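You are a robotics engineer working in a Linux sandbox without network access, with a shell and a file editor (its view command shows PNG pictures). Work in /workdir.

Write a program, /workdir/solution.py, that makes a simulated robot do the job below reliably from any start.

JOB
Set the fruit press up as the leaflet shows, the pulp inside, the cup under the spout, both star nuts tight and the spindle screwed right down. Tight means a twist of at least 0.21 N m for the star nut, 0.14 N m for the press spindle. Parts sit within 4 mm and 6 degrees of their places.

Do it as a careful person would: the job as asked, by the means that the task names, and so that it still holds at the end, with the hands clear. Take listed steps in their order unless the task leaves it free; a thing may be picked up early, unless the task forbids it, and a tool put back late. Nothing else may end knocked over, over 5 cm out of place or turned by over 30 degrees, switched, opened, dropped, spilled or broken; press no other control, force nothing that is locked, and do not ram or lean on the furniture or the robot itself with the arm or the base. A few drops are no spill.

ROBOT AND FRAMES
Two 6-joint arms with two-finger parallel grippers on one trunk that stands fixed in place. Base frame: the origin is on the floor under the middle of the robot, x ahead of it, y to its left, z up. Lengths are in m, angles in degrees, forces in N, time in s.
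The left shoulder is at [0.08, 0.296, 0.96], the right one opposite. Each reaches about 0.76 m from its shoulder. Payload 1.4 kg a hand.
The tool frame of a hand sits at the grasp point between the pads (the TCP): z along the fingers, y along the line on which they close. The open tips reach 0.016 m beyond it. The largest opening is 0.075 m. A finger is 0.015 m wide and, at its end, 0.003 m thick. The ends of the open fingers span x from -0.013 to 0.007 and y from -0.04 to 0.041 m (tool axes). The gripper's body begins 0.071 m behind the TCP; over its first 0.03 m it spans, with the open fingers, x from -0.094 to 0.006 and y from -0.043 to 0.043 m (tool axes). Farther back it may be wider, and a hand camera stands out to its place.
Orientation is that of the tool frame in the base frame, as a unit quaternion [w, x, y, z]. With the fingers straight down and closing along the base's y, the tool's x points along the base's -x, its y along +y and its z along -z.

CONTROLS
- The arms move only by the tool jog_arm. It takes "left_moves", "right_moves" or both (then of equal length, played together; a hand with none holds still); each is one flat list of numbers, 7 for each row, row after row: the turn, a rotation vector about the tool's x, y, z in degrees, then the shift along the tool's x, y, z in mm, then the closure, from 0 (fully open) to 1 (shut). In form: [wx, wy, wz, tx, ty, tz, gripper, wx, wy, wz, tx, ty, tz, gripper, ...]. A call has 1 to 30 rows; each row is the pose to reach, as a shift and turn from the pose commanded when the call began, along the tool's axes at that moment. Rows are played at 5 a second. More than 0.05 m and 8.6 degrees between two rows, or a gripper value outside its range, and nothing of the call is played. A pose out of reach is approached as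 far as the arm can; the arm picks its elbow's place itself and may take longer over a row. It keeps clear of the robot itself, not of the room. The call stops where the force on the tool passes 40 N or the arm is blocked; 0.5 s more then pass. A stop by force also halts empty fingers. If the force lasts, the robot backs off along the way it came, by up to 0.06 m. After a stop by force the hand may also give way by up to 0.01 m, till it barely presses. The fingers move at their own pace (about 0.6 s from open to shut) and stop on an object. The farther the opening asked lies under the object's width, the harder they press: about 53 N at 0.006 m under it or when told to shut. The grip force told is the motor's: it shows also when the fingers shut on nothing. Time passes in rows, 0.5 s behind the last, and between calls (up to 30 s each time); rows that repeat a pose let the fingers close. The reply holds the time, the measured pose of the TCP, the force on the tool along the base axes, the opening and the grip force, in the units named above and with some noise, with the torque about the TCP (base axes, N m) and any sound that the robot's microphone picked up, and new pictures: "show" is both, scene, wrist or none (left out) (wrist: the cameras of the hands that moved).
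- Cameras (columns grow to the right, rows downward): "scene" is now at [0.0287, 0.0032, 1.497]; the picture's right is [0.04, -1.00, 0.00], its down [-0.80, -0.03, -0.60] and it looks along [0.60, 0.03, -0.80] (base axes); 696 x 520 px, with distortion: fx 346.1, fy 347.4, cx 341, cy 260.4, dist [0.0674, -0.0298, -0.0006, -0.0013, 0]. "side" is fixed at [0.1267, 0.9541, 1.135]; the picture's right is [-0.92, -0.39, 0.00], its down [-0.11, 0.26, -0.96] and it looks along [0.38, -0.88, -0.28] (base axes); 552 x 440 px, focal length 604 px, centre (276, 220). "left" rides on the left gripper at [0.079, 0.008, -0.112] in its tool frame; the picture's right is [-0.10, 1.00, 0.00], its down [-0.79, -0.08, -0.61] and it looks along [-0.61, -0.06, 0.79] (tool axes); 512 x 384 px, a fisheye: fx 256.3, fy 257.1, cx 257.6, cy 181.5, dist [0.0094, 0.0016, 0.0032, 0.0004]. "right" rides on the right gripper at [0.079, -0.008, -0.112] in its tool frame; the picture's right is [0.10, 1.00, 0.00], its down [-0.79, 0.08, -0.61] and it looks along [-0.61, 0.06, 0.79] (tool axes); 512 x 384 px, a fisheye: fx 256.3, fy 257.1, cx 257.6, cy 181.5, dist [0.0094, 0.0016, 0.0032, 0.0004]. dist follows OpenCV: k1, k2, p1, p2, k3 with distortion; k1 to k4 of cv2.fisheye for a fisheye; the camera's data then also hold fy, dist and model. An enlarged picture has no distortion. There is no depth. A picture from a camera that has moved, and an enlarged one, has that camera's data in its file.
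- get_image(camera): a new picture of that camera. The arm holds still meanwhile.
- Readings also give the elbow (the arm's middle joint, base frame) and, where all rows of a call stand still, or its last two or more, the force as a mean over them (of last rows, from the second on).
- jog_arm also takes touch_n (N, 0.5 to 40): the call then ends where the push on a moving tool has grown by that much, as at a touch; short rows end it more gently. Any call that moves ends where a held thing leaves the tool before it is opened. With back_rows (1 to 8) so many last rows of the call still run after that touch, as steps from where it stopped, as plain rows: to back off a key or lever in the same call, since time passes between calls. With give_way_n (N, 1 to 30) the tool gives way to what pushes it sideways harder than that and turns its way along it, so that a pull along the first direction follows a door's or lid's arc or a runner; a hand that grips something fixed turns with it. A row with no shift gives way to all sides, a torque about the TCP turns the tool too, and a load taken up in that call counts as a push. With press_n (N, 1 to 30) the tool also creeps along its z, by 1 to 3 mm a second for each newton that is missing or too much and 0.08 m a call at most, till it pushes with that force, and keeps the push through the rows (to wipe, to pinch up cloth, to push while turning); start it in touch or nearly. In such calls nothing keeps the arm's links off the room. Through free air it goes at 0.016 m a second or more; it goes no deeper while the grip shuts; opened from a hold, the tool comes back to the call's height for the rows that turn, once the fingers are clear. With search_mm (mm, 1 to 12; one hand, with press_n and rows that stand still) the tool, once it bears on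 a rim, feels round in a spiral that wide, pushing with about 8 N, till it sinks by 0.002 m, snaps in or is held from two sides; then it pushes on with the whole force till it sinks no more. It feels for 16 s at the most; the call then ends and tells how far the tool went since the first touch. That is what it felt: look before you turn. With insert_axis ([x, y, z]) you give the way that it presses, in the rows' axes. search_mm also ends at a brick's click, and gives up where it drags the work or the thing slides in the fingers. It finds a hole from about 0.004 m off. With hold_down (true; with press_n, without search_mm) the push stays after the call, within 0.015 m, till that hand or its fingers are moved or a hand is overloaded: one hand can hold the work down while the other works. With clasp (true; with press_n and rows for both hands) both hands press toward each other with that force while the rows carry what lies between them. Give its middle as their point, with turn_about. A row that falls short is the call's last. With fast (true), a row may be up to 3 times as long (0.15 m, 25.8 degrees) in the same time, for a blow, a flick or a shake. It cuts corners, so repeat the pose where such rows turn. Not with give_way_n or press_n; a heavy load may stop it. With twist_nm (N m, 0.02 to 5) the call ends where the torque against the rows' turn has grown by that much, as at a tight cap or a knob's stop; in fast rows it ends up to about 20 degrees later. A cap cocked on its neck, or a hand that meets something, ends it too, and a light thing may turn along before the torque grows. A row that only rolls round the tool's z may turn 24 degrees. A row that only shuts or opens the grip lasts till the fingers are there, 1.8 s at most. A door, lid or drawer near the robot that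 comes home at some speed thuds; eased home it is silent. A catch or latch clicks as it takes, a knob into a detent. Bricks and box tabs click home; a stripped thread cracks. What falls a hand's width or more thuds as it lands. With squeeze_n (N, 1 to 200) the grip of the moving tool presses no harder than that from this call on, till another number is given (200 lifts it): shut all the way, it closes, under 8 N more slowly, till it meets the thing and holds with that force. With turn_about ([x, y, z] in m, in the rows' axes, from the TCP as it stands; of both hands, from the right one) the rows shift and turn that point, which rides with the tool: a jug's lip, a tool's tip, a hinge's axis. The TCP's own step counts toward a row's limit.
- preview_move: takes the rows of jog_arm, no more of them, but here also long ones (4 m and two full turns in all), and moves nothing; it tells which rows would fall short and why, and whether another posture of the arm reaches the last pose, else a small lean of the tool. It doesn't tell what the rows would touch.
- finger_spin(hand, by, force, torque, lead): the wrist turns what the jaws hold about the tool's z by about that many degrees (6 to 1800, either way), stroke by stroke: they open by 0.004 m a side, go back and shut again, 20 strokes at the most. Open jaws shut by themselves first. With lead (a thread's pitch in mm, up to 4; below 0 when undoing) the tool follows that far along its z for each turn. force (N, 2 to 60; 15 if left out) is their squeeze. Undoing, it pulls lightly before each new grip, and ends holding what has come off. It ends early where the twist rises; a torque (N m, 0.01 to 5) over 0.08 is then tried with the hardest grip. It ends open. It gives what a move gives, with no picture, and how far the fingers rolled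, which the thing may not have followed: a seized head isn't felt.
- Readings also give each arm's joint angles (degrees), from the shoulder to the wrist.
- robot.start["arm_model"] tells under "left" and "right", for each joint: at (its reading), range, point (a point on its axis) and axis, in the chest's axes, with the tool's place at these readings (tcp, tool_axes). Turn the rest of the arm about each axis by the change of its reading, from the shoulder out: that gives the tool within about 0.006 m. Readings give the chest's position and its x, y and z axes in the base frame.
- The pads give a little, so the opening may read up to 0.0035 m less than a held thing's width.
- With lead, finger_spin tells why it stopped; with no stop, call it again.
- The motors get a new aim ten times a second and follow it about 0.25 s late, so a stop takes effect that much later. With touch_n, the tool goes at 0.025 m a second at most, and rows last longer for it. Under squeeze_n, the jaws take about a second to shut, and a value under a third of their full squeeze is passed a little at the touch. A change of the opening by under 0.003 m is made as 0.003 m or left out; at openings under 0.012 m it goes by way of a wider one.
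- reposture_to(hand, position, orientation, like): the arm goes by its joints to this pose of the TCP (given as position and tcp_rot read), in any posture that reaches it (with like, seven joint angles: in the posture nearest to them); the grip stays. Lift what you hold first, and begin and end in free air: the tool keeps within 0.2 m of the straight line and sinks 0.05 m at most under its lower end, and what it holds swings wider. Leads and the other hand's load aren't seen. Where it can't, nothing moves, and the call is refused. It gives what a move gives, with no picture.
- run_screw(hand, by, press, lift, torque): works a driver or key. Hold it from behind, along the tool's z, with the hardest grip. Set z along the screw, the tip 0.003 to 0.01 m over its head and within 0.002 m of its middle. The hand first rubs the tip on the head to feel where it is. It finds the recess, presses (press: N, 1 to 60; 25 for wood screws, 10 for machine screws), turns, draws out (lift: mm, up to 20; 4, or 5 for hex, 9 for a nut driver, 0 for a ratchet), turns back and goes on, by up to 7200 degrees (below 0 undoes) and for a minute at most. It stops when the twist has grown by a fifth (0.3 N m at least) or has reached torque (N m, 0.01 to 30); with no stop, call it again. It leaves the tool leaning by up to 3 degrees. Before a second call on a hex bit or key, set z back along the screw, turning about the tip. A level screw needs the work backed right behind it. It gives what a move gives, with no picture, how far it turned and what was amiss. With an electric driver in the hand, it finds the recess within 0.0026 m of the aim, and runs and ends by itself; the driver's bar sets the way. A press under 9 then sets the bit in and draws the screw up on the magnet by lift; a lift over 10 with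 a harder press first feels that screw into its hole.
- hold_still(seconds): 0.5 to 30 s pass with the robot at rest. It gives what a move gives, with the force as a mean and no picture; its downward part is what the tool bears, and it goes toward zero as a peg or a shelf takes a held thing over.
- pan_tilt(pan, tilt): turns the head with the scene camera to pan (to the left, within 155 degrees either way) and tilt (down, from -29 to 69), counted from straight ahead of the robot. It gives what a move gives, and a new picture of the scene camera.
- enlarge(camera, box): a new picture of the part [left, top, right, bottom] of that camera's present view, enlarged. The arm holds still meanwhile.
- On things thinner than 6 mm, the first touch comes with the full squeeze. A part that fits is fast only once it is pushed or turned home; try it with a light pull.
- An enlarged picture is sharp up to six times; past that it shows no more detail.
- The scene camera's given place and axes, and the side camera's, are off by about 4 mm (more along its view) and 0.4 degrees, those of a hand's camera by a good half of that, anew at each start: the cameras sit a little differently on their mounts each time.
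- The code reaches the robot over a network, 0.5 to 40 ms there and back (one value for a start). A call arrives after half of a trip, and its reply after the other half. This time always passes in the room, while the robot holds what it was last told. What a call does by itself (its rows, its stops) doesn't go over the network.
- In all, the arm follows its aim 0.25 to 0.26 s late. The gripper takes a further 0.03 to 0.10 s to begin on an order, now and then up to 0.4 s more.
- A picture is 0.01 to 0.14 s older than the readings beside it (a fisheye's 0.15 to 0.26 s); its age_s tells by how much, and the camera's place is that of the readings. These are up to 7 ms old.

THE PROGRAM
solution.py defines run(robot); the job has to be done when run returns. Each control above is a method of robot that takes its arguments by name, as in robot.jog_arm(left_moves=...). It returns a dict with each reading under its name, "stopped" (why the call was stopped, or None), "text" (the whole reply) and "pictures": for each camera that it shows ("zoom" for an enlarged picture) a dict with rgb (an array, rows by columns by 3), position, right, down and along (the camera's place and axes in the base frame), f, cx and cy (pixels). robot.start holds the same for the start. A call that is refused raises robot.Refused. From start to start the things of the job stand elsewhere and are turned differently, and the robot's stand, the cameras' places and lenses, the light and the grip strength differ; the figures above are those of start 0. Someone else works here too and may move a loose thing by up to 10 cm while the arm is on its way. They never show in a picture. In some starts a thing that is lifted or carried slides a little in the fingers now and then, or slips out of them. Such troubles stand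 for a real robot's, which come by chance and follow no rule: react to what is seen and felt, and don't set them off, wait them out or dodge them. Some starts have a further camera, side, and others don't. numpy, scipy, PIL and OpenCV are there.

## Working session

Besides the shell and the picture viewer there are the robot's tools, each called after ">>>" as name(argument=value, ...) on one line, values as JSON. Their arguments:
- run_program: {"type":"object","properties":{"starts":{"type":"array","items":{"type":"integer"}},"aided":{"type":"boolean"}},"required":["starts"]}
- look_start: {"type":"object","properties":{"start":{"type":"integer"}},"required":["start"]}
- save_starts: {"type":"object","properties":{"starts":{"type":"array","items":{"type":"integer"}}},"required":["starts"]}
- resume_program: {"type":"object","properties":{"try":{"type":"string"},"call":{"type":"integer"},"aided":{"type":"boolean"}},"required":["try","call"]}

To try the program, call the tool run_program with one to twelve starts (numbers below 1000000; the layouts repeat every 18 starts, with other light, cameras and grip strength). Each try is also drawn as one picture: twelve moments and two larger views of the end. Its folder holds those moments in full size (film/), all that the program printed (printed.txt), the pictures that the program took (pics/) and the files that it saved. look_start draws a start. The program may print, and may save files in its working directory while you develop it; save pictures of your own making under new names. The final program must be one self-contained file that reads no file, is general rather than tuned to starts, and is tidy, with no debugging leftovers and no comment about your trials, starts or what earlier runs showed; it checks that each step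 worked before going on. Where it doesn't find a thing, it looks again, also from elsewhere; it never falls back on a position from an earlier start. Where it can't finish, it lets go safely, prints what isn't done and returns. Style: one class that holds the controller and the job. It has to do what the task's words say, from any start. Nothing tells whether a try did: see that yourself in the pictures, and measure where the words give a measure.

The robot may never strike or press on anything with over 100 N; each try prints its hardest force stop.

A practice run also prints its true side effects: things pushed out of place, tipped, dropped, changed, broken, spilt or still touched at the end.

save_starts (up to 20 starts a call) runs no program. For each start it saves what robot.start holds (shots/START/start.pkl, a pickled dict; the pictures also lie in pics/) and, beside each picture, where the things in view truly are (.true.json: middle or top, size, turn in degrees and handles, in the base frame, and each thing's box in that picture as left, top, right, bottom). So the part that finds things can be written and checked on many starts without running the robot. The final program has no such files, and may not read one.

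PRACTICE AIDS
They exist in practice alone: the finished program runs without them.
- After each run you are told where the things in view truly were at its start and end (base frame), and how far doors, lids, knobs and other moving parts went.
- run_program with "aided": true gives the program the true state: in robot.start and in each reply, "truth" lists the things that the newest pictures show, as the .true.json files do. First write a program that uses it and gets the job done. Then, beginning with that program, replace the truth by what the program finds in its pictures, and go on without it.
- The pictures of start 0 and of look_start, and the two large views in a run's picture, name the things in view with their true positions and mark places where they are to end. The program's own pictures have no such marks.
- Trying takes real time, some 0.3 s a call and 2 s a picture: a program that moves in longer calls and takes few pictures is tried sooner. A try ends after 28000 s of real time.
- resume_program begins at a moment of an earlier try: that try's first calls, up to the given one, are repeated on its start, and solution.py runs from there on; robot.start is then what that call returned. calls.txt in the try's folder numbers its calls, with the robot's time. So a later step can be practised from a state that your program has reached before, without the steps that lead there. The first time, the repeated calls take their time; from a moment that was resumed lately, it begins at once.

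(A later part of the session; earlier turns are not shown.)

View /workdir/tmp/g0.png

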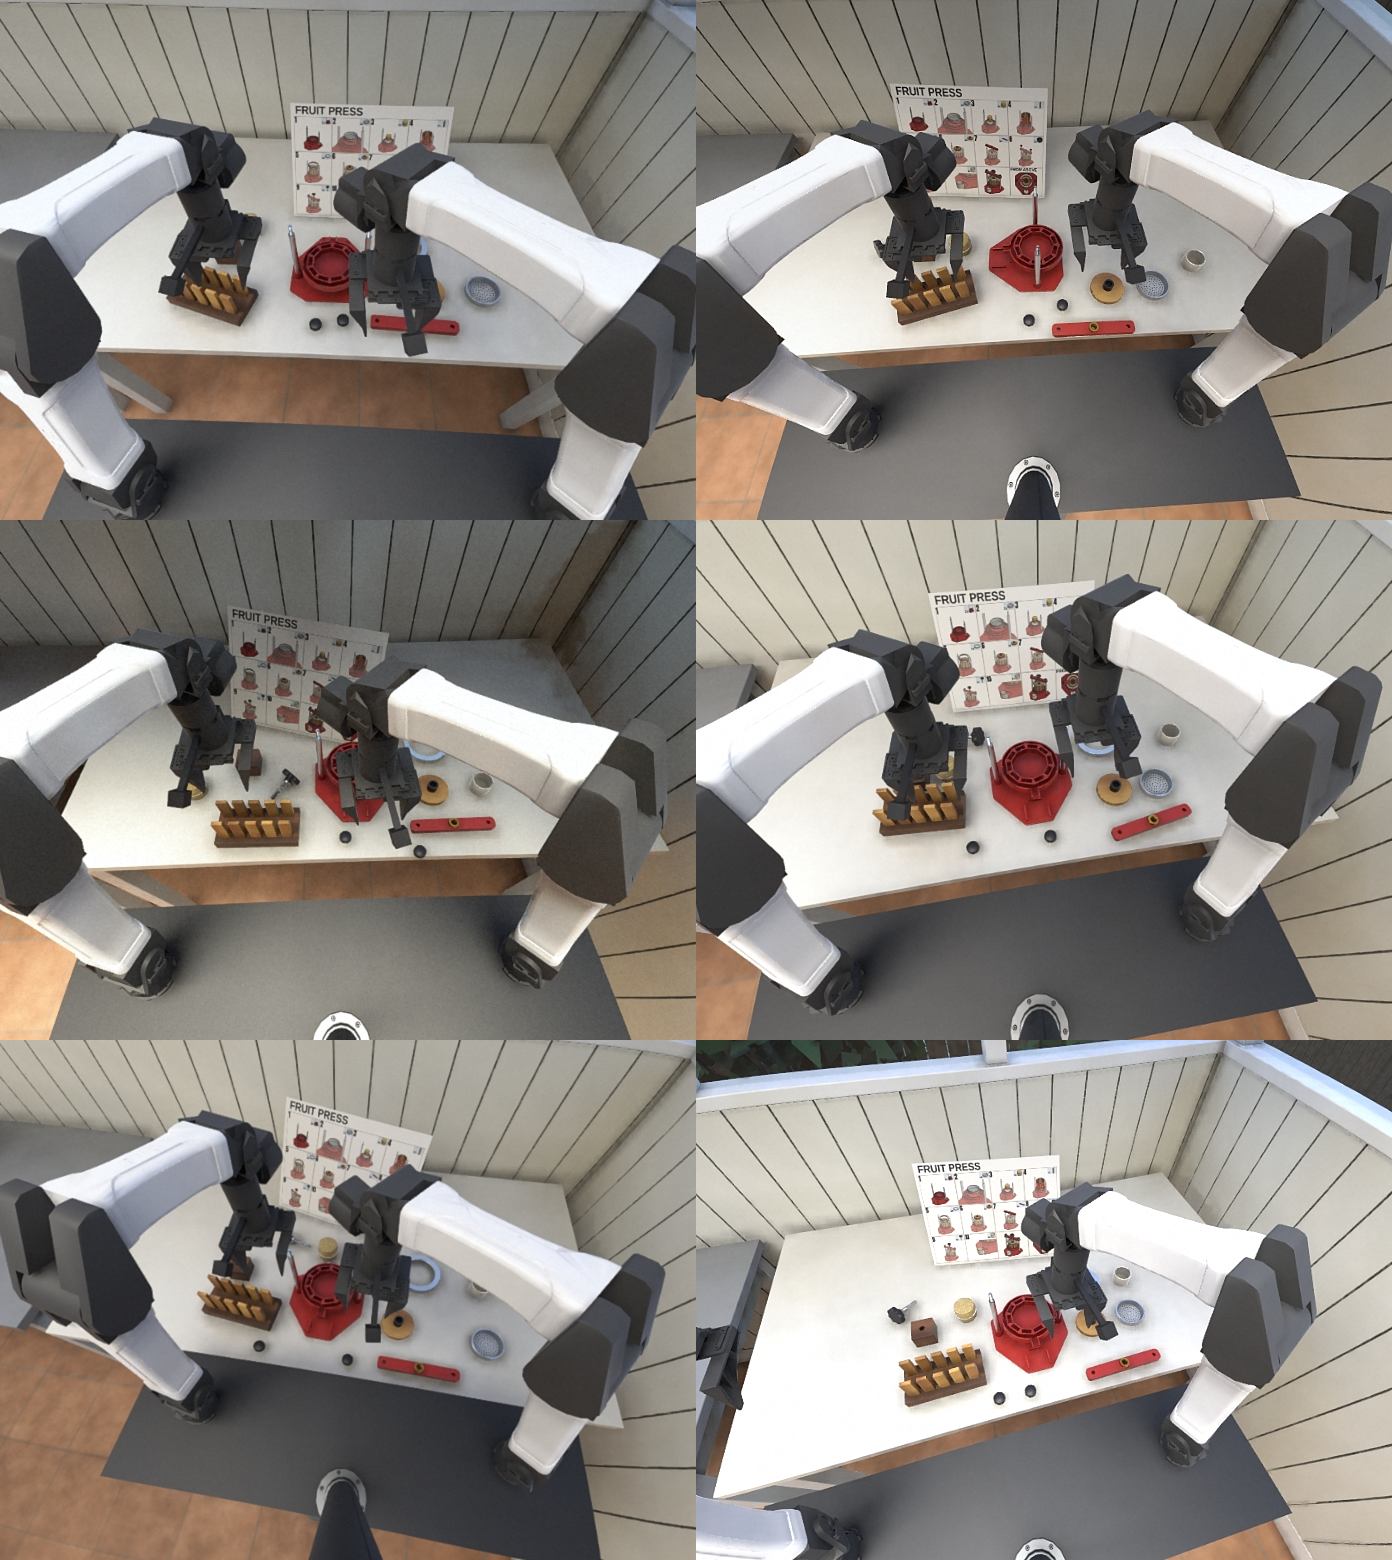

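View /workdir/tmp/g1.png

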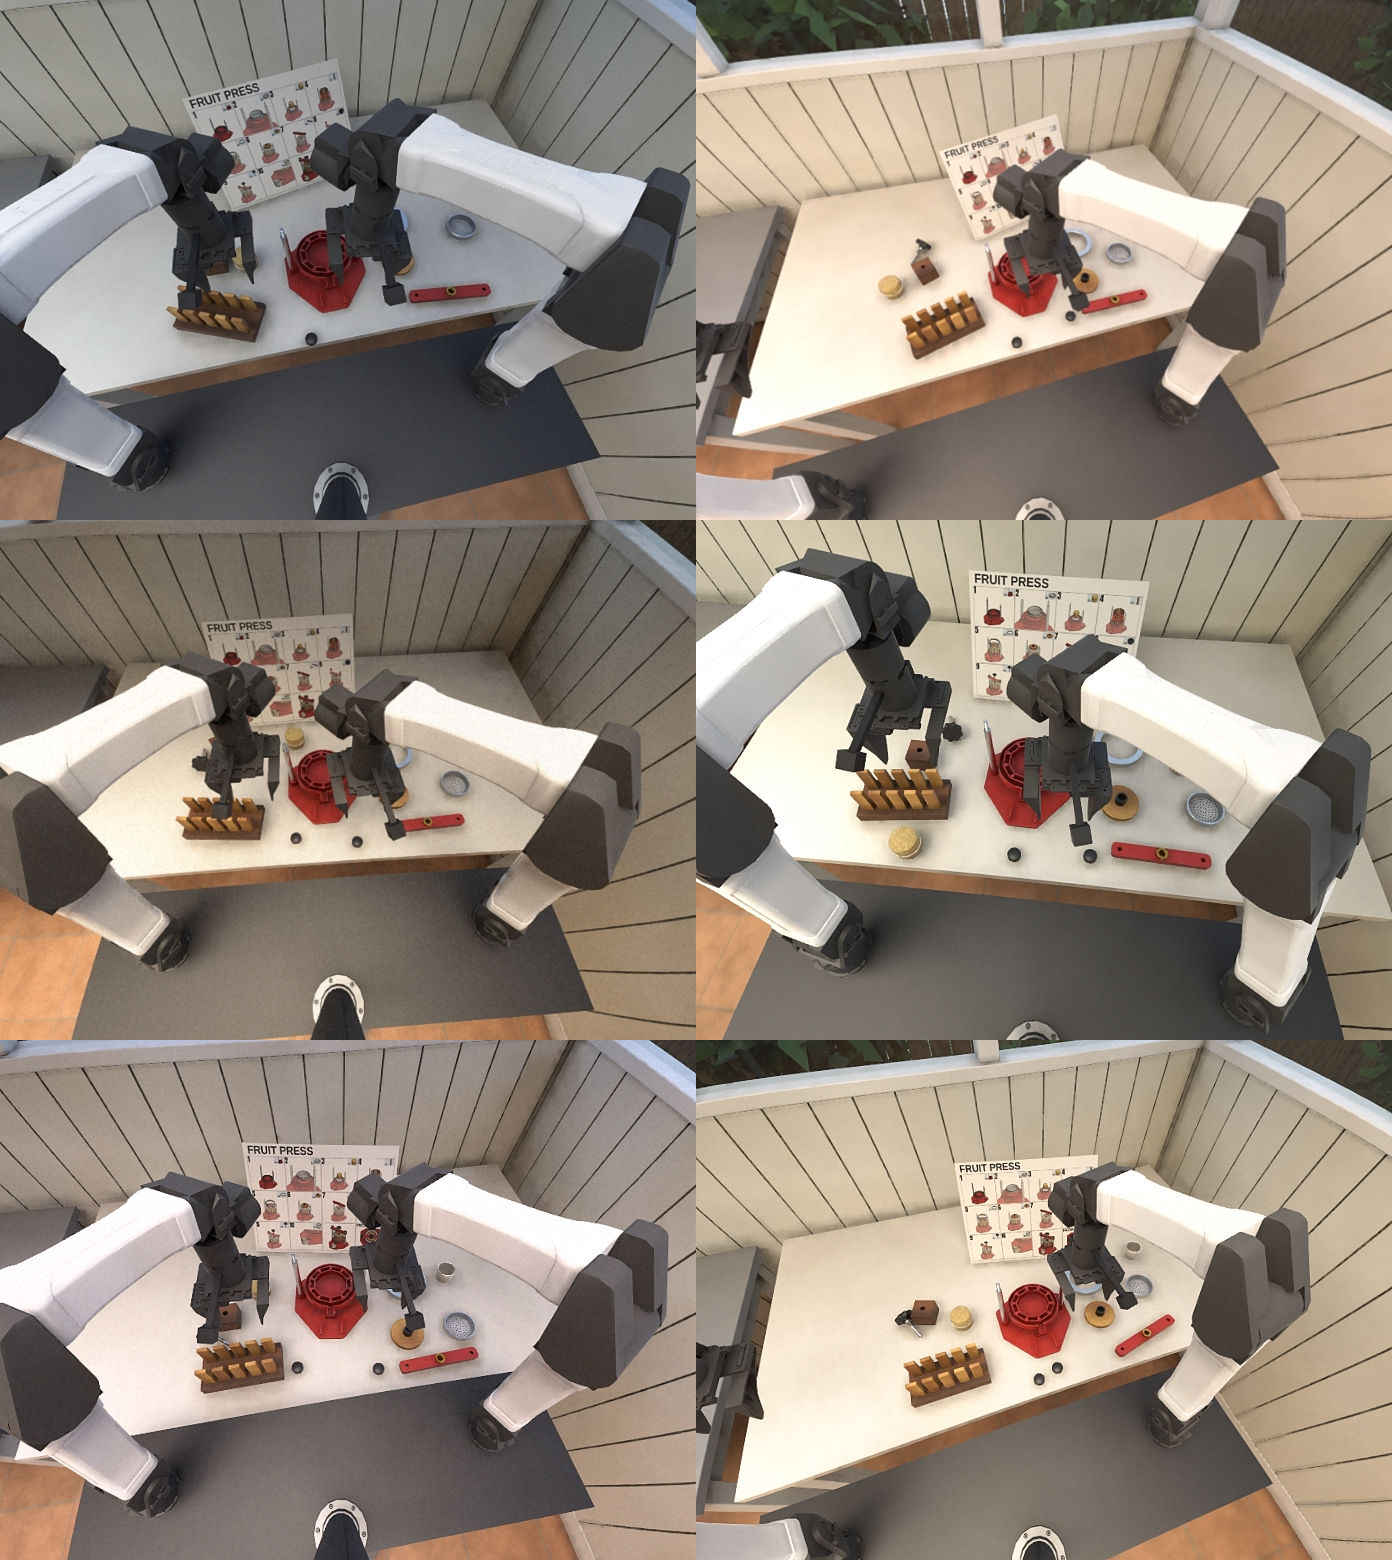

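View /workdir/tmp/g2.png

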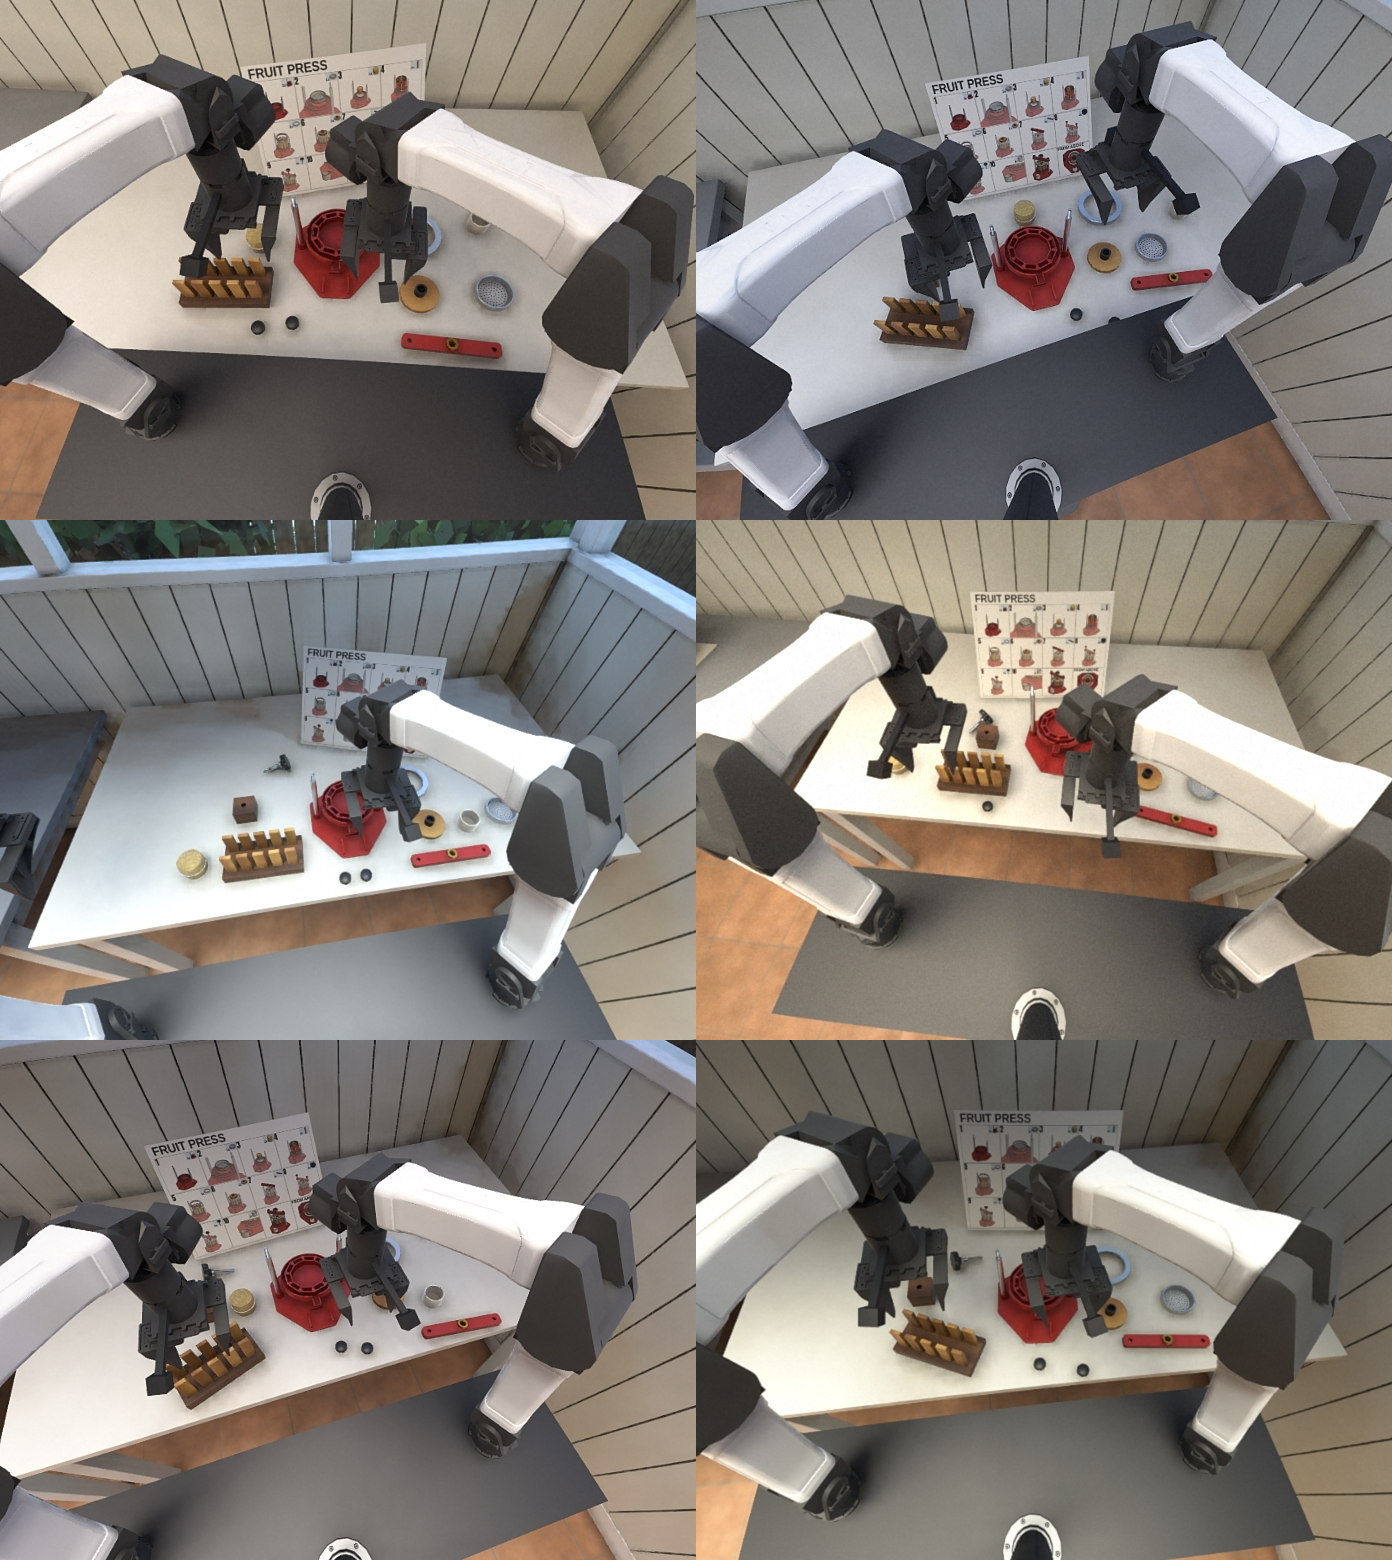

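```bash
cd /workdir; cat > tmp/truth.py <<'E'
import json,glob,pickle,numpy as np
for s in range(18):
    T={}
    for f in glob.glob(f'shots/{s}/pics/*.true.json'):
        for t in json.load(open(f))['things']:
            T[(t['name'],tuple(t['centre']))]=t
    st=pickle.load(open(f'shots/{s}/start.pkl','rb'))
    print('---',s,list(st['pictures']),st['left_position'],st['right_position'],st['chest position'],st['head pan, tilt'], st['pictures']['scene']['f'])
    sv=[t for t in T.values() if t['name']=='oak stave']
    print('  staves',len(sv),np.mean([t['centre'] for t in sv],0).round(3),sv[0]['yaw'],sv[0]['size'])
    for t in T.values():
        if t['name']!='oak stave': print('  ',t['name'],t['centre'],t['size'],t['yaw'],t['tilt'],{k:v for k,v in t.items() if k not in('name','centre','size','yaw','tilt','box','foot_top_z')} or '')
E
python3 tmp/truth.py | cut -c1-170
```

```text
--- 0 ['scene', 'right', 'left', 'side'] [0.3572, 0.2276, 0.982] [0.2682, -0.0497, 1.0061] [-0.0002, 0.0, 0.9601] [2.5, 53.1] 346.1
  staves 10 [0.461 0.336 0.791] -107.0 [0.024, 0.009, 0.09]
   press base [0.566, 0.052, 0.838] [0.208, 0.208, 0.197] 90.0 0 
   strainer dish [0.505, -0.325, 0.749] [0.083, 0.083, 0.018] 101.0 0 
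   apple pulp parcel [0.682, 0.289, 0.767] [0.06, 0.06, 0.054] -139.0 0 
   top hoop [0.636, -0.141, 0.748] [0.125, 0.125, 0.016] -93.0 0 
   pressing plate [0.498, -0.188, 0.757] [0.089, 0.089, 0.034] 93.0 0 
   cross beam [0.406, -0.149, 0.752] [0.204, 0.03, 0.024] -92.0 0 
--- 1 ['scene', 'right', 'left', 'side'] [0.2903, 0.1635, 0.9816] [0.2973, -0.1494, 0.9819] [-0.0001, -0.0, 0.96] [-3.3, 59.8] 302.8
  staves 10 [0.353 0.23  0.791] -76.0 [0.024, 0.009, 0.09]
   press base [0.461, -0.003, 0.838] [0.208, 0.208, 0.197] 179.0 0 
   strainer dish [0.356, -0.338, 0.749] [0.083, 0.083, 0.018] -86.0 0 
   apple pulp parcel [0.504, 0.179, 0.767] [0.06, 0.06, 0.054] -25.0 0 
   top hoop [0.568, -0.262, 0.748] [0.125, 0.125, 0.016] -142.0 0 
   pressing plate [0.354, -0.217, 0.757] [0.089, 0.089, 0.034] -85.0 0 
   cross beam [0.246, -0.162, 0.752] [0.204, 0.03, 0.024] 90.0 0 
--- 2 ['scene', 'right', 'left', 'side'] [0.3403, 0.2033, 0.9804] [0.266, -0.0676, 0.9808] [-0.0002, 0.0, 0.96] [-2.1, 57.7] 326.7
  staves 10 [0.36  0.186 0.791] -91.0 [0.024, 0.009, 0.09]
   press base [0.475, -0.05, 0.838] [0.208, 0.208, 0.197] -90.0 0 
   strainer dish [0.738, -0.411, 0.749] [0.083, 0.083, 0.018] 106.0 0 
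   apple pulp parcel [0.473, 0.36, 0.767] [0.06, 0.06, 0.054] 60.0 0 
   top hoop [0.606, -0.261, 0.748] [0.125, 0.125, 0.016] -89.0 0 
   pressing plate [0.456, -0.251, 0.757] [0.089, 0.089, 0.034] -69.0 0 
   cross beam [0.354, -0.285, 0.752] [0.204, 0.03, 0.024] -89.0 0 
--- 3 ['scene', 'right', 'left', 'side'] [0.3118, 0.1199, 0.9821] [0.3001, -0.1477, 1.0202] [0.0, -0.0001, 0.9598] [-9.9, 59.7] 325.8
  staves 10 [0.399 0.211 0.791] -94.0 [0.024, 0.009, 0.09]
   press base [0.434, -0.06, 0.838] [0.208, 0.208, 0.197] -89.0 0 
   strainer dish [0.387, -0.375, 0.749] [0.083, 0.083, 0.018] -80.0 0 
   apple pulp parcel [0.509, 0.153, 0.767] [0.06, 0.06, 0.054] -86.0 0 
   top hoop [0.557, -0.263, 0.748] [0.125, 0.125, 0.016] -93.0 0 
   pressing plate [0.389, -0.265, 0.757] [0.089, 0.089, 0.034] -91.0 0 
   cross beam [0.287, -0.329, 0.752] [0.204, 0.03, 0.024] -80.0 0 
--- 4 ['scene', 'right', 'left', 'side'] [0.3242, 0.2252, 0.9808] [0.271, -0.0089, 0.982] [0.0001, -0.0001, 0.9601] [9.2, 62.8] 288.2
  staves 10 [0.331 0.338 0.791] -97.0 [0.024, 0.009, 0.09]
   press base [0.378, 0.113, 0.838] [0.208, 0.208, 0.197] -91.0 0 
   strainer dish [0.33, -0.325, 0.749] [0.083, 0.083, 0.018] -179.0 0 
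   apple pulp parcel [0.552, 0.138, 0.767] [0.06, 0.06, 0.054] -56.0 0 
   top hoop [0.522, -0.142, 0.748] [0.125, 0.125, 0.016] -75.0 0 
   pressing plate [0.35, -0.091, 0.757] [0.089, 0.089, 0.034] -106.0 0 
   cross beam [0.235, -0.151, 0.752] [0.204, 0.03, 0.024] -91.0 0 
--- 5 ['scene', 'right', 'left', 'side'] [0.2809, 0.4366, 1.0198] [0.2949, -0.1523, 0.981] [-0.0001, -0.0001, 0.9599] [-15.3, 55.1] 300.8
  staves 10 [0.359 0.138 0.791] -89.0 [0.024, 0.009, 0.09]
   press base [0.419, -0.101, 0.838] [0.208, 0.208, 0.197] -90.0 0 
   strainer dish [0.416, -0.397, 0.749] [0.083, 0.083, 0.018] 171.0 0 
   apple pulp parcel [0.536, 0.064, 0.767] [0.06, 0.06, 0.054] 50.0 0 
   top hoop [0.554, -0.293, 0.748] [0.125, 0.125, 0.016] -93.0 0 
   pressing plate [0.415, -0.277, 0.757] [0.089, 0.089, 0.034] -100.0 0 
   cross beam [0.273, -0.313, 0.752] [0.204, 0.03, 0.024] -88.0 0 
--- 6 ['scene', 'right', 'left', 'side'] [0.3037, 0.1333, 0.9813] [0.2494, -0.1077, 1.0157] [-0.0, 0.0002, 0.9599] [-11.5, 59.7] 314.0
  staves 10 [0.342 0.218 0.791] -112.0 [0.024, 0.009, 0.09]
   press base [0.407, -0.053, 0.838] [0.208, 0.208, 0.197] -89.0 0 
   strainer dish [0.478, -0.457, 0.749] [0.083, 0.083, 0.018] 103.0 0 
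   apple pulp parcel [0.482, 0.151, 0.767] [0.06, 0.06, 0.054] 96.0 0 
   top hoop [0.536, -0.25, 0.748] [0.125, 0.125, 0.016] -90.0 0 
   pressing plate [0.409, -0.249, 0.757] [0.089, 0.089, 0.034] -86.0 0 
   cross beam [0.289, -0.349, 0.752] [0.204, 0.03, 0.024] -96.0 0 
--- 7 ['scene', 'right', 'left', 'side'] [0.2683, 0.454, 0.9781] [0.3033, -0.1273, 1.0079] [0.0001, 0.0001, 0.9601] [-15.5, 53.8] 279.4
  staves 10 [0.403 0.142 0.791] -77.0 [0.024, 0.009, 0.09]
   press base [0.48, -0.101, 0.838] [0.208, 0.208, 0.197] -89.0 0 
   strainer dish [0.509, -0.432, 0.749] [0.083, 0.083, 0.018] -82.0 0 
   apple pulp parcel [0.565, 0.283, 0.767] [0.06, 0.06, 0.054] 102.0 0 
   top hoop [0.593, -0.3, 0.748] [0.125, 0.125, 0.016] -84.0 0 
   pressing plate [0.441, -0.283, 0.757] [0.089, 0.089, 0.034] 84.0 0 
   cross beam [0.35, -0.34, 0.752] [0.204, 0.03, 0.024] -91.0 0 
--- 8 ['scene', 'right', 'left', 'side'] [0.3001, 0.1458, 0.9819] [0.261, -0.0784, 0.9807] [0.0, -0.0001, 0.9599] [-4.0, 59.3] 291.6
  staves 10 [0.352 0.279 0.791] -95.0 [0.024, 0.009, 0.09]
   press base [0.437, 0.013, 0.838] [0.208, 0.208, 0.197] -89.0 0 
   strainer dish [0.43, -0.37, 0.749] [0.083, 0.083, 0.018] 176.0 0 
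   apple pulp parcel [0.616, 0.097, 0.767] [0.06, 0.06, 0.054] -79.0 0 
   top hoop [0.554, -0.206, 0.748] [0.125, 0.125, 0.016] -86.0 0 
   pressing plate [0.409, -0.186, 0.757] [0.089, 0.089, 0.034] -98.0 0 
   cross beam [0.314, -0.262, 0.752] [0.204, 0.03, 0.024] -86.0 0 
--- 9 ['scene', 'right', 'left', 'side'] [0.3188, 0.2324, 1.0264] [0.2717, -0.0116, 0.9818] [-0.0001, 0.0001, 0.96] [5.9, 59.0] 358.3
  staves 10 [0.379 0.339 0.791] -83.0 [0.024, 0.009, 0.09]
   press base [0.446, 0.067, 0.838] [0.208, 0.208, 0.197] -91.0 0 
   strainer dish [0.428, -0.34, 0.749] [0.083, 0.083, 0.018] 43.0 0 
   apple pulp parcel [0.272, 0.304, 0.767] [0.06, 0.06, 0.054] 5.0 0 
   top hoop [0.589, -0.151, 0.748] [0.125, 0.125, 0.016] 163.0 0 
   pressing plate [0.425, -0.15, 0.757] [0.089, 0.089, 0.034] -104.0 0 
   cross beam [0.306, -0.233, 0.752] [0.204, 0.03, 0.024] -92.0 0 
--- 10 ['scene', 'right', 'left', 'side'] [0.3062, 0.1327, 0.9809] [0.3, -0.1509, 0.9802] [0.0, -0.0001, 0.96] [-8.9, 59.0] 302.5
  staves 10 [0.303 0.191 0.791] -90.0 [0.024, 0.009, 0.09]
   press base [0.45, -0.051, 0.838] [0.208, 0.208, 0.197] -98.0 0 
   strainer dish [0.328, -0.385, 0.749] [0.083, 0.083, 0.018] -95.0 0 
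   apple pulp parcel [0.524, 0.145, 0.767] [0.06, 0.06, 0.054] -157.0 0 
   top hoop [0.493, -0.278, 0.748] [0.125, 0.125, 0.016] -101.0 0 
   pressing plate [0.328, -0.241, 0.757] [0.089, 0.089, 0.034] 88.0 0 
   cross beam [0.244, -0.3, 0.752] [0.204, 0.03, 0.024] -87.0 0 
--- 11 ['scene', 'right', 'left', 'side'] [0.2917, 0.4103, 0.9801] [0.3174, -0.2342, 0.9806] [-0.0, 0.0002, 0.9599] [-18.5, 56.3] 292.3
  staves 10 [0.347 0.108 0.791] -90.0 [0.024, 0.009, 0.09]
   press base [0.429, -0.152, 0.838] [0.208, 0.208, 0.197] -90.0 0 
   strainer dish [0.45, -0.499, 0.749] [0.083, 0.083, 0.018] 37.0 0 
   apple pulp parcel [0.5, 0.049, 0.767] [0.06, 0.06, 0.054] -10.0 0 
   top hoop [0.535, -0.35, 0.748] [0.125, 0.125, 0.016] -90.0 0 
   pressing plate [0.397, -0.339, 0.757] [0.089, 0.089, 0.034] -93.0 0 
   cross beam [0.294, -0.431, 0.752] [0.204, 0.03, 0.024] 104.0 0 
--- 12 ['scene', 'right', 'left', 'side'] [0.2846, 0.1736, 1.0074] [0.269, -0.0364, 0.9811] [0.0001, -0.0001, 0.9599] [3.6, 61.3] 349.2
  staves 10 [0.335 0.28  0.791] -87.0 [0.024, 0.009, 0.09]
   press base [0.428, 0.038, 0.838] [0.208, 0.208, 0.197] -89.0 0 
   strainer dish [0.357, -0.321, 0.749] [0.083, 0.083, 0.018] 106.0 0 
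   apple pulp parcel [0.458, 0.226, 0.767] [0.06, 0.06, 0.054] -105.0 0 
   top hoop [0.501, -0.152, 0.748] [0.125, 0.125, 0.016] -96.0 0 
   pressing plate [0.345, -0.155, 0.757] [0.089, 0.089, 0.034] -96.0 0 
   cross beam [0.23, -0.214, 0.752] [0.204, 0.03, 0.024] 87.0 0 
--- 13 ['scene', 'right', 'left', 'side'] [0.2726, 0.0249, 0.9823] [0.3052, -0.2888, 1.0259] [0.0, -0.0, 0.96] [-18.6, 60.9] 319.5
  staves 10 [0.319 0.14  0.791] -114.0 [0.024, 0.009, 0.09]
   press base [0.379, -0.143, 0.838] [0.208, 0.208, 0.197] -94.0 0 
   strainer dish [0.346, -0.46, 0.749] [0.083, 0.083, 0.018] -90.0 0 
   apple pulp parcel [0.55, -0.168, 0.767] [0.06, 0.06, 0.054] 39.0 0 
   top hoop [0.517, -0.385, 0.748] [0.125, 0.125, 0.016] -106.0 0 
   pressing plate [0.358, -0.328, 0.757] [0.089, 0.089, 0.034] -88.0 0 
   cross beam [0.244, -0.462, 0.752] [0.204, 0.03, 0.024] -101.0 0 
--- 14 ['scene', 'right', 'left', 'side'] [0.2699, 0.453, 1.0243] [0.309, -0.1232, 0.9815] [-0.0, 0.0001, 0.9598] [-8.6, 51.4] 311.0
  staves 10 [0.398 0.13  0.791] -91.0 [0.024, 0.009, 0.09]
   press base [0.475, -0.1, 0.838] [0.208, 0.208, 0.197] -90.0 0 
   strainer dish [0.445, -0.526, 0.749] [0.083, 0.083, 0.018] 53.0 0 
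   apple pulp parcel [0.403, 0.298, 0.767] [0.06, 0.06, 0.054] -124.0 0 
   top hoop [0.582, -0.296, 0.748] [0.125, 0.125, 0.016] -86.0 0 
   pressing plate [0.434, -0.314, 0.757] [0.089, 0.089, 0.034] -82.0 0 
   cross beam [0.336, -0.339, 0.752] [0.204, 0.03, 0.024] -89.0 0 
--- 15 ['scene', 'right', 'left', 'side'] [0.3166, 0.238, 1.0205] [0.262, -0.0744, 0.9811] [-0.0001, 0.0, 0.9601] [6.2, 58.6] 302.0
  staves 10 [0.46  0.235 0.791] -90.0 [0.024, 0.009, 0.09]
   press base [0.604, 0.007, 0.838] [0.208, 0.208, 0.197] -96.0 0 
   strainer dish [0.499, -0.404, 0.749] [0.083, 0.083, 0.018] -45.0 0 
   apple pulp parcel [0.48, 0.463, 0.767] [0.06, 0.06, 0.054] 47.0 0 
   top hoop [0.646, -0.191, 0.748] [0.125, 0.125, 0.016] -89.0 0 
   pressing plate [0.516, -0.25, 0.757] [0.089, 0.089, 0.034] -95.0 0 
   cross beam [0.386, -0.311, 0.752] [0.204, 0.03, 0.024] 79.0 0 
--- 16 ['scene', 'right', 'left', 'side'] [0.3016, 0.1407, 0.9809] [0.2952, -0.1536, 0.9811] [0.0002, -0.0001, 0.9601] [-17.0, 57.4] 325.3
  staves 10 [0.385 0.176 0.791] -68.0 [0.024, 0.009, 0.09]
   press base [0.517, -0.084, 0.838] [0.208, 0.208, 0.197] -89.0 0 
   strainer dish [0.659, -0.494, 0.749] [0.083, 0.083, 0.018] -5.0 0 
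   apple pulp parcel [0.536, 0.096, 0.767] [0.06, 0.06, 0.054] 163.0 0 
   top hoop [0.604, -0.309, 0.748] [0.125, 0.125, 0.016] -101.0 0 
   pressing plate [0.459, -0.281, 0.757] [0.089, 0.089, 0.034] 8.0 0 
   cross beam [0.315, -0.422, 0.752] [0.204, 0.03, 0.024] 85.0 0 
--- 17 ['scene', 'right', 'left', 'side'] [0.2993, 0.1458, 1.0251] [0.2618, -0.0803, 1.002] [0.0, -0.0001, 0.9601] [-6.4, 59.8] 327.8
  staves 10 [0.347 0.18  0.791] -114.0 [0.024, 0.009, 0.09]
   press base [0.436, -0.061, 0.838] [0.208, 0.208, 0.197] -94.0 0 
   strainer dish [0.413, -0.423, 0.749] [0.083, 0.083, 0.018] 78.0 0 
   apple pulp parcel [0.602, 0.292, 0.767] [0.06, 0.06, 0.054] -160.0 0 
   top hoop [0.538, -0.267, 0.748] [0.125, 0.125, 0.016] -93.0 0 
   pressing plate [0.393, -0.24, 0.757] [0.089, 0.089, 0.034] -84.0 0 
   cross beam [0.303, -0.358, 0.752] [0.204, 0.03, 0.024] -96.0 0 
```

```bash
cd /workdir; cat > solution.py <<'E'
import numpy as np, os, sys, pickle
from scipy.spatial.transform import Rotation as Rot

def run(robot):
    print(os.getcwd(), sys.version, [m for m in dir(robot)])
    s = robot.start
    print(s.keys())
    print(s.get('truth'))
    for hand, y in (('left', 0.55), ('right', -0.50)):
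        try:
            r = robot.reposture_to(hand=hand, position=[0.22, y, 1.05], orientation=[0, 0, 1, 0])
            print(r['text'])
        except robot.Refused as e:
            print('refused', e)
    r = robot.get_image(camera='scene')
    print(r['text'], r.get('truth'))
    for box in ([280, 90, 460, 225], [290, 100, 375, 165], [370, 100, 455, 165], [290, 150, 375, 215], [370, 150, 455, 215], [270, 210, 400, 310], [160, 180, 300, 330], [380, 200, 520, 340]):
        r = robot.enlarge(camera='scene', box=box)
        print(r['text'], {k: v for k, v in r['pictures']['zoom'].items() if k != 'rgb'}, r['pictures']['zoom']['rgb'].shape)
E
```

```text
(no output)
```

>>> run_program(starts=[0], aided=true)

```text
start 0: the program ran to its end; ended at 0 s after 11 calls; force stops 0; side effects: none; picture: runs/002_start0/film.png
truly, at the start (base frame, m): press base middle [0.566, 0.052, 0.838], turned 90.0 degrees; oak stave middle [0.458, 0.413, 0.791], turned -107.0 degrees; oak stave middle [0.447, 0.378, 0.791], turned -107.0 degrees; oak stave middle [0.436, 0.344, 0.791], turned -107.0 degrees; oak stave middle [0.426, 0.31, 0.791], turned -107.0 degrees; oak stave middle [0.415, 0.275, 0.791], turned -107.0 degrees; oak stave middle [0.507, 0.397, 0.791], turned -107.0 degrees; oak stave middle [0.497, 0.363, 0.791], turned -107.0 degrees; oak stave middle [0.486, 0.329, 0.791], turned -107.0 degrees; oak stave middle [0.475, 0.294, 0.791], turned -107.0 degrees; oak stave middle [0.464, 0.26, 0.791], turned -107.0 degrees; strainer dish middle [0.505, -0.325, 0.749], turned 101.0 degrees; apple pulp parcel middle [0.682, 0.289, 0.767], turned -139.0 degrees; top hoop middle [0.636, -0.141, 0.748], turned -93.0 degrees; pressing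 plate middle [0.498, -0.188, 0.757], turned 93.0 degrees; cross beam middle [0.406, -0.149, 0.752], turned -92.0 degrees
truly, at the end (base frame, m): press base middle [0.566, 0.052, 0.838], turned 90.0 degrees; oak stave middle [0.458, 0.413, 0.791], turned -107.0 degrees; oak stave middle [0.447, 0.378, 0.791], turned -107.0 degrees; oak stave middle [0.436, 0.344, 0.791], turned -107.0 degrees; oak stave middle [0.426, 0.31, 0.791], turned -107.0 degrees; oak stave middle [0.415, 0.275, 0.791], turned -107.0 degrees; oak stave middle [0.507, 0.397, 0.791], turned -107.0 degrees; oak stave middle [0.497, 0.363, 0.791], turned -107.0 degrees; oak stave middle [0.486, 0.329, 0.791], turned -107.0 degrees; oak stave middle [0.475, 0.294, 0.791], turned -107.0 degrees; oak stave middle [0.464, 0.26, 0.791], turned -107.0 degrees; strainer dish middle [0.505, -0.325, 0.749], turned 101.0 degrees; apple pulp parcel middle [0.682, 0.289, 0.767], turned -139.0 degrees; top hoop middle [0.636, -0.141, 0.748], turned -93.0 degrees; pressing plate middle [0.498, -0.188, 0.757], turned 93.0 degrees; cross beam middle [0.406, -0.149, 0.752], turned -92.0 degrees
': 'cross beam', 'centre': [0.406, -0.149, 0.752], 'size': [0.204, 0.03, 0.024], 'yaw': -92.0, 'tilt': 0, 'foot_top_z': [0.74, 0.764]}]
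3.89 times; it has an f, cx and cy of its own {'position': array([0.0287, 0.0032, 1.497 ]), 'right': array([ 0.0434, -0.9991,  0.    ]), 'down': array([-0.7987, -0.0347, -0.6007]), 'along': array([ 0.6001,  0.0261, -0.7995]), 'f': 1346.1, 'cx': 236.2, 'cy': 651.8, 'age_s': 0.036} (517, 696, 3)
8.18 times; it has an f, cx and cy of its own {'position': array([0.0287, 0.0032, 1.497 ]), 'right': array([ 0.0434, -0.9991,  0.    ]), 'down': array([-0.7987, -0.0347, -0.6007]), 'along': array([ 0.6001,  0.0261, -0.7995]), 'f': 2831.6, 'cx': 416.5, 'cy': 1289.3, 'age_s': 0.042} (517, 696, 3)
8.13 times; it has an f, cx and cy of its own {'position': array([0.0287, 0.0032, 1.497 ]), 'right': array([ 0.0434, -0.9991,  0.    ]), 'down': array([-0.7987, -0.0347, -0.6007]), 'along': array([ 0.6001,  0.0261, -0.7995]), 'f': 2813.8, 'cx': -227.5, 'cy': 1281.2, 'age_s': 0.039} (517, 696, 3)
8.07 times; it has an f, cx and cy of its own {'position': array([0.0287, 0.0032, 1.497 ]), 'right': array([ 0.0434, -0.9991,  0.    ]), 'down': array([-0.7987, -0.0347, -0.6007]), 'along': array([ 0.6001,  0.0261, -0.7995]), 'f': 2792.7, 'cx': 415.9, 'cy': 880.8, 'age_s': 0.045} (517, 696, 3)
8.05 times; it has an f, cx and cy of its own {'position': array([0.0287, 0.0032, 1.497 ]), 'right': array([ 0.0434, -0.9991,  0.    ]), 'down': array([-0.7987, -0.0347, -0.6007]), 'along': array([ 0.6001,  0.0261, -0.7995]), 'f': 2785.8, 'cx': -224.0, 'cy': 878.7, 'age_s': 0.018} (517, 696, 3)
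5.20 times; it has an f, cx and cy of its own {'position': array([0.0287, 0.0032, 1.497 ]), 'right': array([ 0.0434, -0.9991,  0.    ]), 'down': array([-0.7987, -0.0347, -0.6007]), 'along': array([ 0.6001,  0.0261, -0.7995]), 'f': 1800.4, 'cx': 378.6, 'cy': 260.6, 'age_s': 0.015} (517, 696, 3)
3.48 times; it has an f, cx and cy of its own {'position': array([0.0287, 0.0032, 1.497 ]), 'right': array([ 0.0434, -0.9991,  0.    ]), 'down': array([-0.7987, -0.0347, -0.6007]), 'along': array([ 0.6001,  0.0261, -0.7995]), 'f': 1202.8, 'cx': 727.7, 'cy': 276.9, 'age_s': 0.022} (517, 696, 3)
3.72 times; it has an f, cx and cy of its own {'position': array([0.0287, 0.0032, 1.497 ]), 'right': array([ 0.0434, -0.9991,  0.    ]), 'down': array([-0.7987, -0.0347, -0.6007]), 'along': array([ 0.6001,  0.0261, -0.7995]), 'f': 1287.2, 'cx': -52.8, 'cy': 223.1, 'age_s': 0.038} (517, 696, 3)
```

```bash
cd /workdir; ls -R runs/002_start0 | head -50; cut -c1-400 runs/002_start0/printed.txt | head -20; cat runs/002_start0/calls.txt
```

```text
runs/002_start0:
calls.txt
film
film.png
pics
printed.txt
solution.py

runs/002_start0/film:
00_0s.png
01_0s.png
02_0s.png
03_0s.png
04_0s.png
05_0s.png
06_0s.png
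07_0s.png
08_0s.png
09_0s.png
10_0s.png
11_0s.png

runs/002_start0/pics:
000_left.json
000_left.png
000_right.json
000_right.png
000_scene.json
000_scene.png
000_side.json
000_side.png
003_scene.json
003_scene.png
004_zoom.json
004_zoom.png
005_zoom.json
005_zoom.png
006_zoom.json
006_zoom.png
007_zoom.json
007_zoom.png
008_zoom.json
008_zoom.png
009_zoom.json
009_zoom.png
010_zoom.json
010_zoom.png
011_zoom.json
011_zoom.png
/workdir/runs/002_start0 3.13.15 (main, Aug  5 2026, 12:25:43) [GCC 15.3.0] ['Refused', '__class__', '__copy__', '__deepcopy__', '__delattr__', '__dict__', '__dir__', '__doc__', '__eq__', '__firstlineno__', '__format__', '__ge__', '__getattr__', '__getattribute__', '__getstate__', '__gt__', '__hash__', '__init__', '__init_subclass__', '__le__', '__lt__', '__module__', '__ne__', '__new__', '__reduc
dict_keys(['stopped', 'text', 't', 'left_position', 'left_tcp_rot', 'left_force', 'left_ft_torque', 'left_finger_gap', 'left_grasp_force', 'left_joint angles', 'left_elbow', 'right_position', 'right_tcp_rot', 'right_force', 'right_ft_torque', 'right_finger_gap', 'right_grasp_force', 'right_joint angles', 'right_elbow', 'chest position', 'chest axes', 'head pan, tilt', 'truth', 'pictures', 'arm_mod
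[{'name': 'press base', 'centre': [0.566, 0.052, 0.838], 'size': [0.208, 0.208, 0.197], 'yaw': 90.0, 'tilt': 0, 'foot_top_z': [0.74, 0.937]}, {'name': 'oak stave', 'centre': [0.458, 0.413, 0.791], 'size': [0.024, 0.009, 0.09], 'yaw': -107.0, 'tilt': 0, 'foot_top_z': [0.746, 0.836]}, {'name': 'oak stave', 'centre': [0.447, 0.378, 0.791], 'size': [0.024, 0.009, 0.09], 'yaw': -107.0, 'tilt': 0, 'foot
refused it found no way there; nothing moved
refused it found no way there; nothing moved
taken [{'name': 'press base', 'centre': [0.566, 0.052, 0.838], 'size': [0.208, 0.208, 0.197], 'yaw': 90.0, 'tilt': 0, 'foot_top_z': [0.74, 0.937]}, {'name': 'oak stave', 'centre': [0.458, 0.413, 0.791], 'size': [0.024, 0.009, 0.09], 'yaw': -107.0, 'tilt': 0, 'foot_top_z': [0.746, 0.836]}, {'name': 'oak stave', 'centre': [0.447, 0.378, 0.791], 'size': [0.024, 0.009, 0.09], 'yaw': -107.0, 'tilt': 0,
3.89 times; it has an f, cx and cy of its own {'position': array([0.0287, 0.0032, 1.497 ]), 'right': array([ 0.0434, -0.9991,  0.    ]), 'down': array([-0.7987, -0.0347, -0.6007]), 'along': array([ 0.6001,  0.0261, -0.7995]), 'f': 1346.1, 'cx': 236.2, 'cy': 651.8, 'age_s': 0.036} (517, 696, 3)
8.18 times; it has an f, cx and cy of its own {'position': array([0.0287, 0.0032, 1.497 ]), 'right': array([ 0.0434, -0.9991,  0.    ]), 'down': array([-0.7987, -0.0347, -0.6007]), 'along': array([ 0.6001,  0.0261, -0.7995]), 'f': 2831.6, 'cx': 416.5, 'cy': 1289.3, 'age_s': 0.042} (517, 696, 3)
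8.13 times; it has an f, cx and cy of its own {'position': array([0.0287, 0.0032, 1.497 ]), 'right': array([ 0.0434, -0.9991,  0.    ]), 'down': array([-0.7987, -0.0347, -0.6007]), 'along': array([ 0.6001,  0.0261, -0.7995]), 'f': 2813.8, 'cx': -227.5, 'cy': 1281.2, 'age_s': 0.039} (517, 696, 3)
8.07 times; it has an f, cx and cy of its own {'position': array([0.0287, 0.0032, 1.497 ]), 'right': array([ 0.0434, -0.9991,  0.    ]), 'down': array([-0.7987, -0.0347, -0.6007]), 'along': array([ 0.6001,  0.0261, -0.7995]), 'f': 2792.7, 'cx': 415.9, 'cy': 880.8, 'age_s': 0.045} (517, 696, 3)
8.05 times; it has an f, cx and cy of its own {'position': array([0.0287, 0.0032, 1.497 ]), 'right': array([ 0.0434, -0.9991,  0.    ]), 'down': array([-0.7987, -0.0347, -0.6007]), 'along': array([ 0.6001,  0.0261, -0.7995]), 'f': 2785.8, 'cx': -224.0, 'cy': 878.7, 'age_s': 0.018} (517, 696, 3)
5.20 times; it has an f, cx and cy of its own {'position': array([0.0287, 0.0032, 1.497 ]), 'right': array([ 0.0434, -0.9991,  0.    ]), 'down': array([-0.7987, -0.0347, -0.6007]), 'along': array([ 0.6001,  0.0261, -0.7995]), 'f': 1800.4, 'cx': 378.6, 'cy': 260.6, 'age_s': 0.015} (517, 696, 3)
3.48 times; it has an f, cx and cy of its own {'position': array([0.0287, 0.0032, 1.497 ]), 'right': array([ 0.0434, -0.9991,  0.    ]), 'down': array([-0.7987, -0.0347, -0.6007]), 'along': array([ 0.6001,  0.0261, -0.7995]), 'f': 1202.8, 'cx': 727.7, 'cy': 276.9, 'age_s': 0.022} (517, 696, 3)
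3.72 times; it has an f, cx and cy of its own {'position': array([0.0287, 0.0032, 1.497 ]), 'right': array([ 0.0434, -0.9991,  0.    ]), 'down': array([-0.7987, -0.0347, -0.6007]), 'along': array([ 0.6001,  0.0261, -0.7995]), 'f': 1287.2, 'cx': -52.8, 'cy': 223.1, 'age_s': 0.038} (517, 696, 3)
1 0.1 s get_image
2 0.1 s enlarge
3 0.2 s enlarge
4 0.2 s enlarge
5 0.2 s enlarge
6 0.3 s enlarge
7 0.3 s enlarge
8 0.4 s enlarge
9 0.4 s enlarge
```

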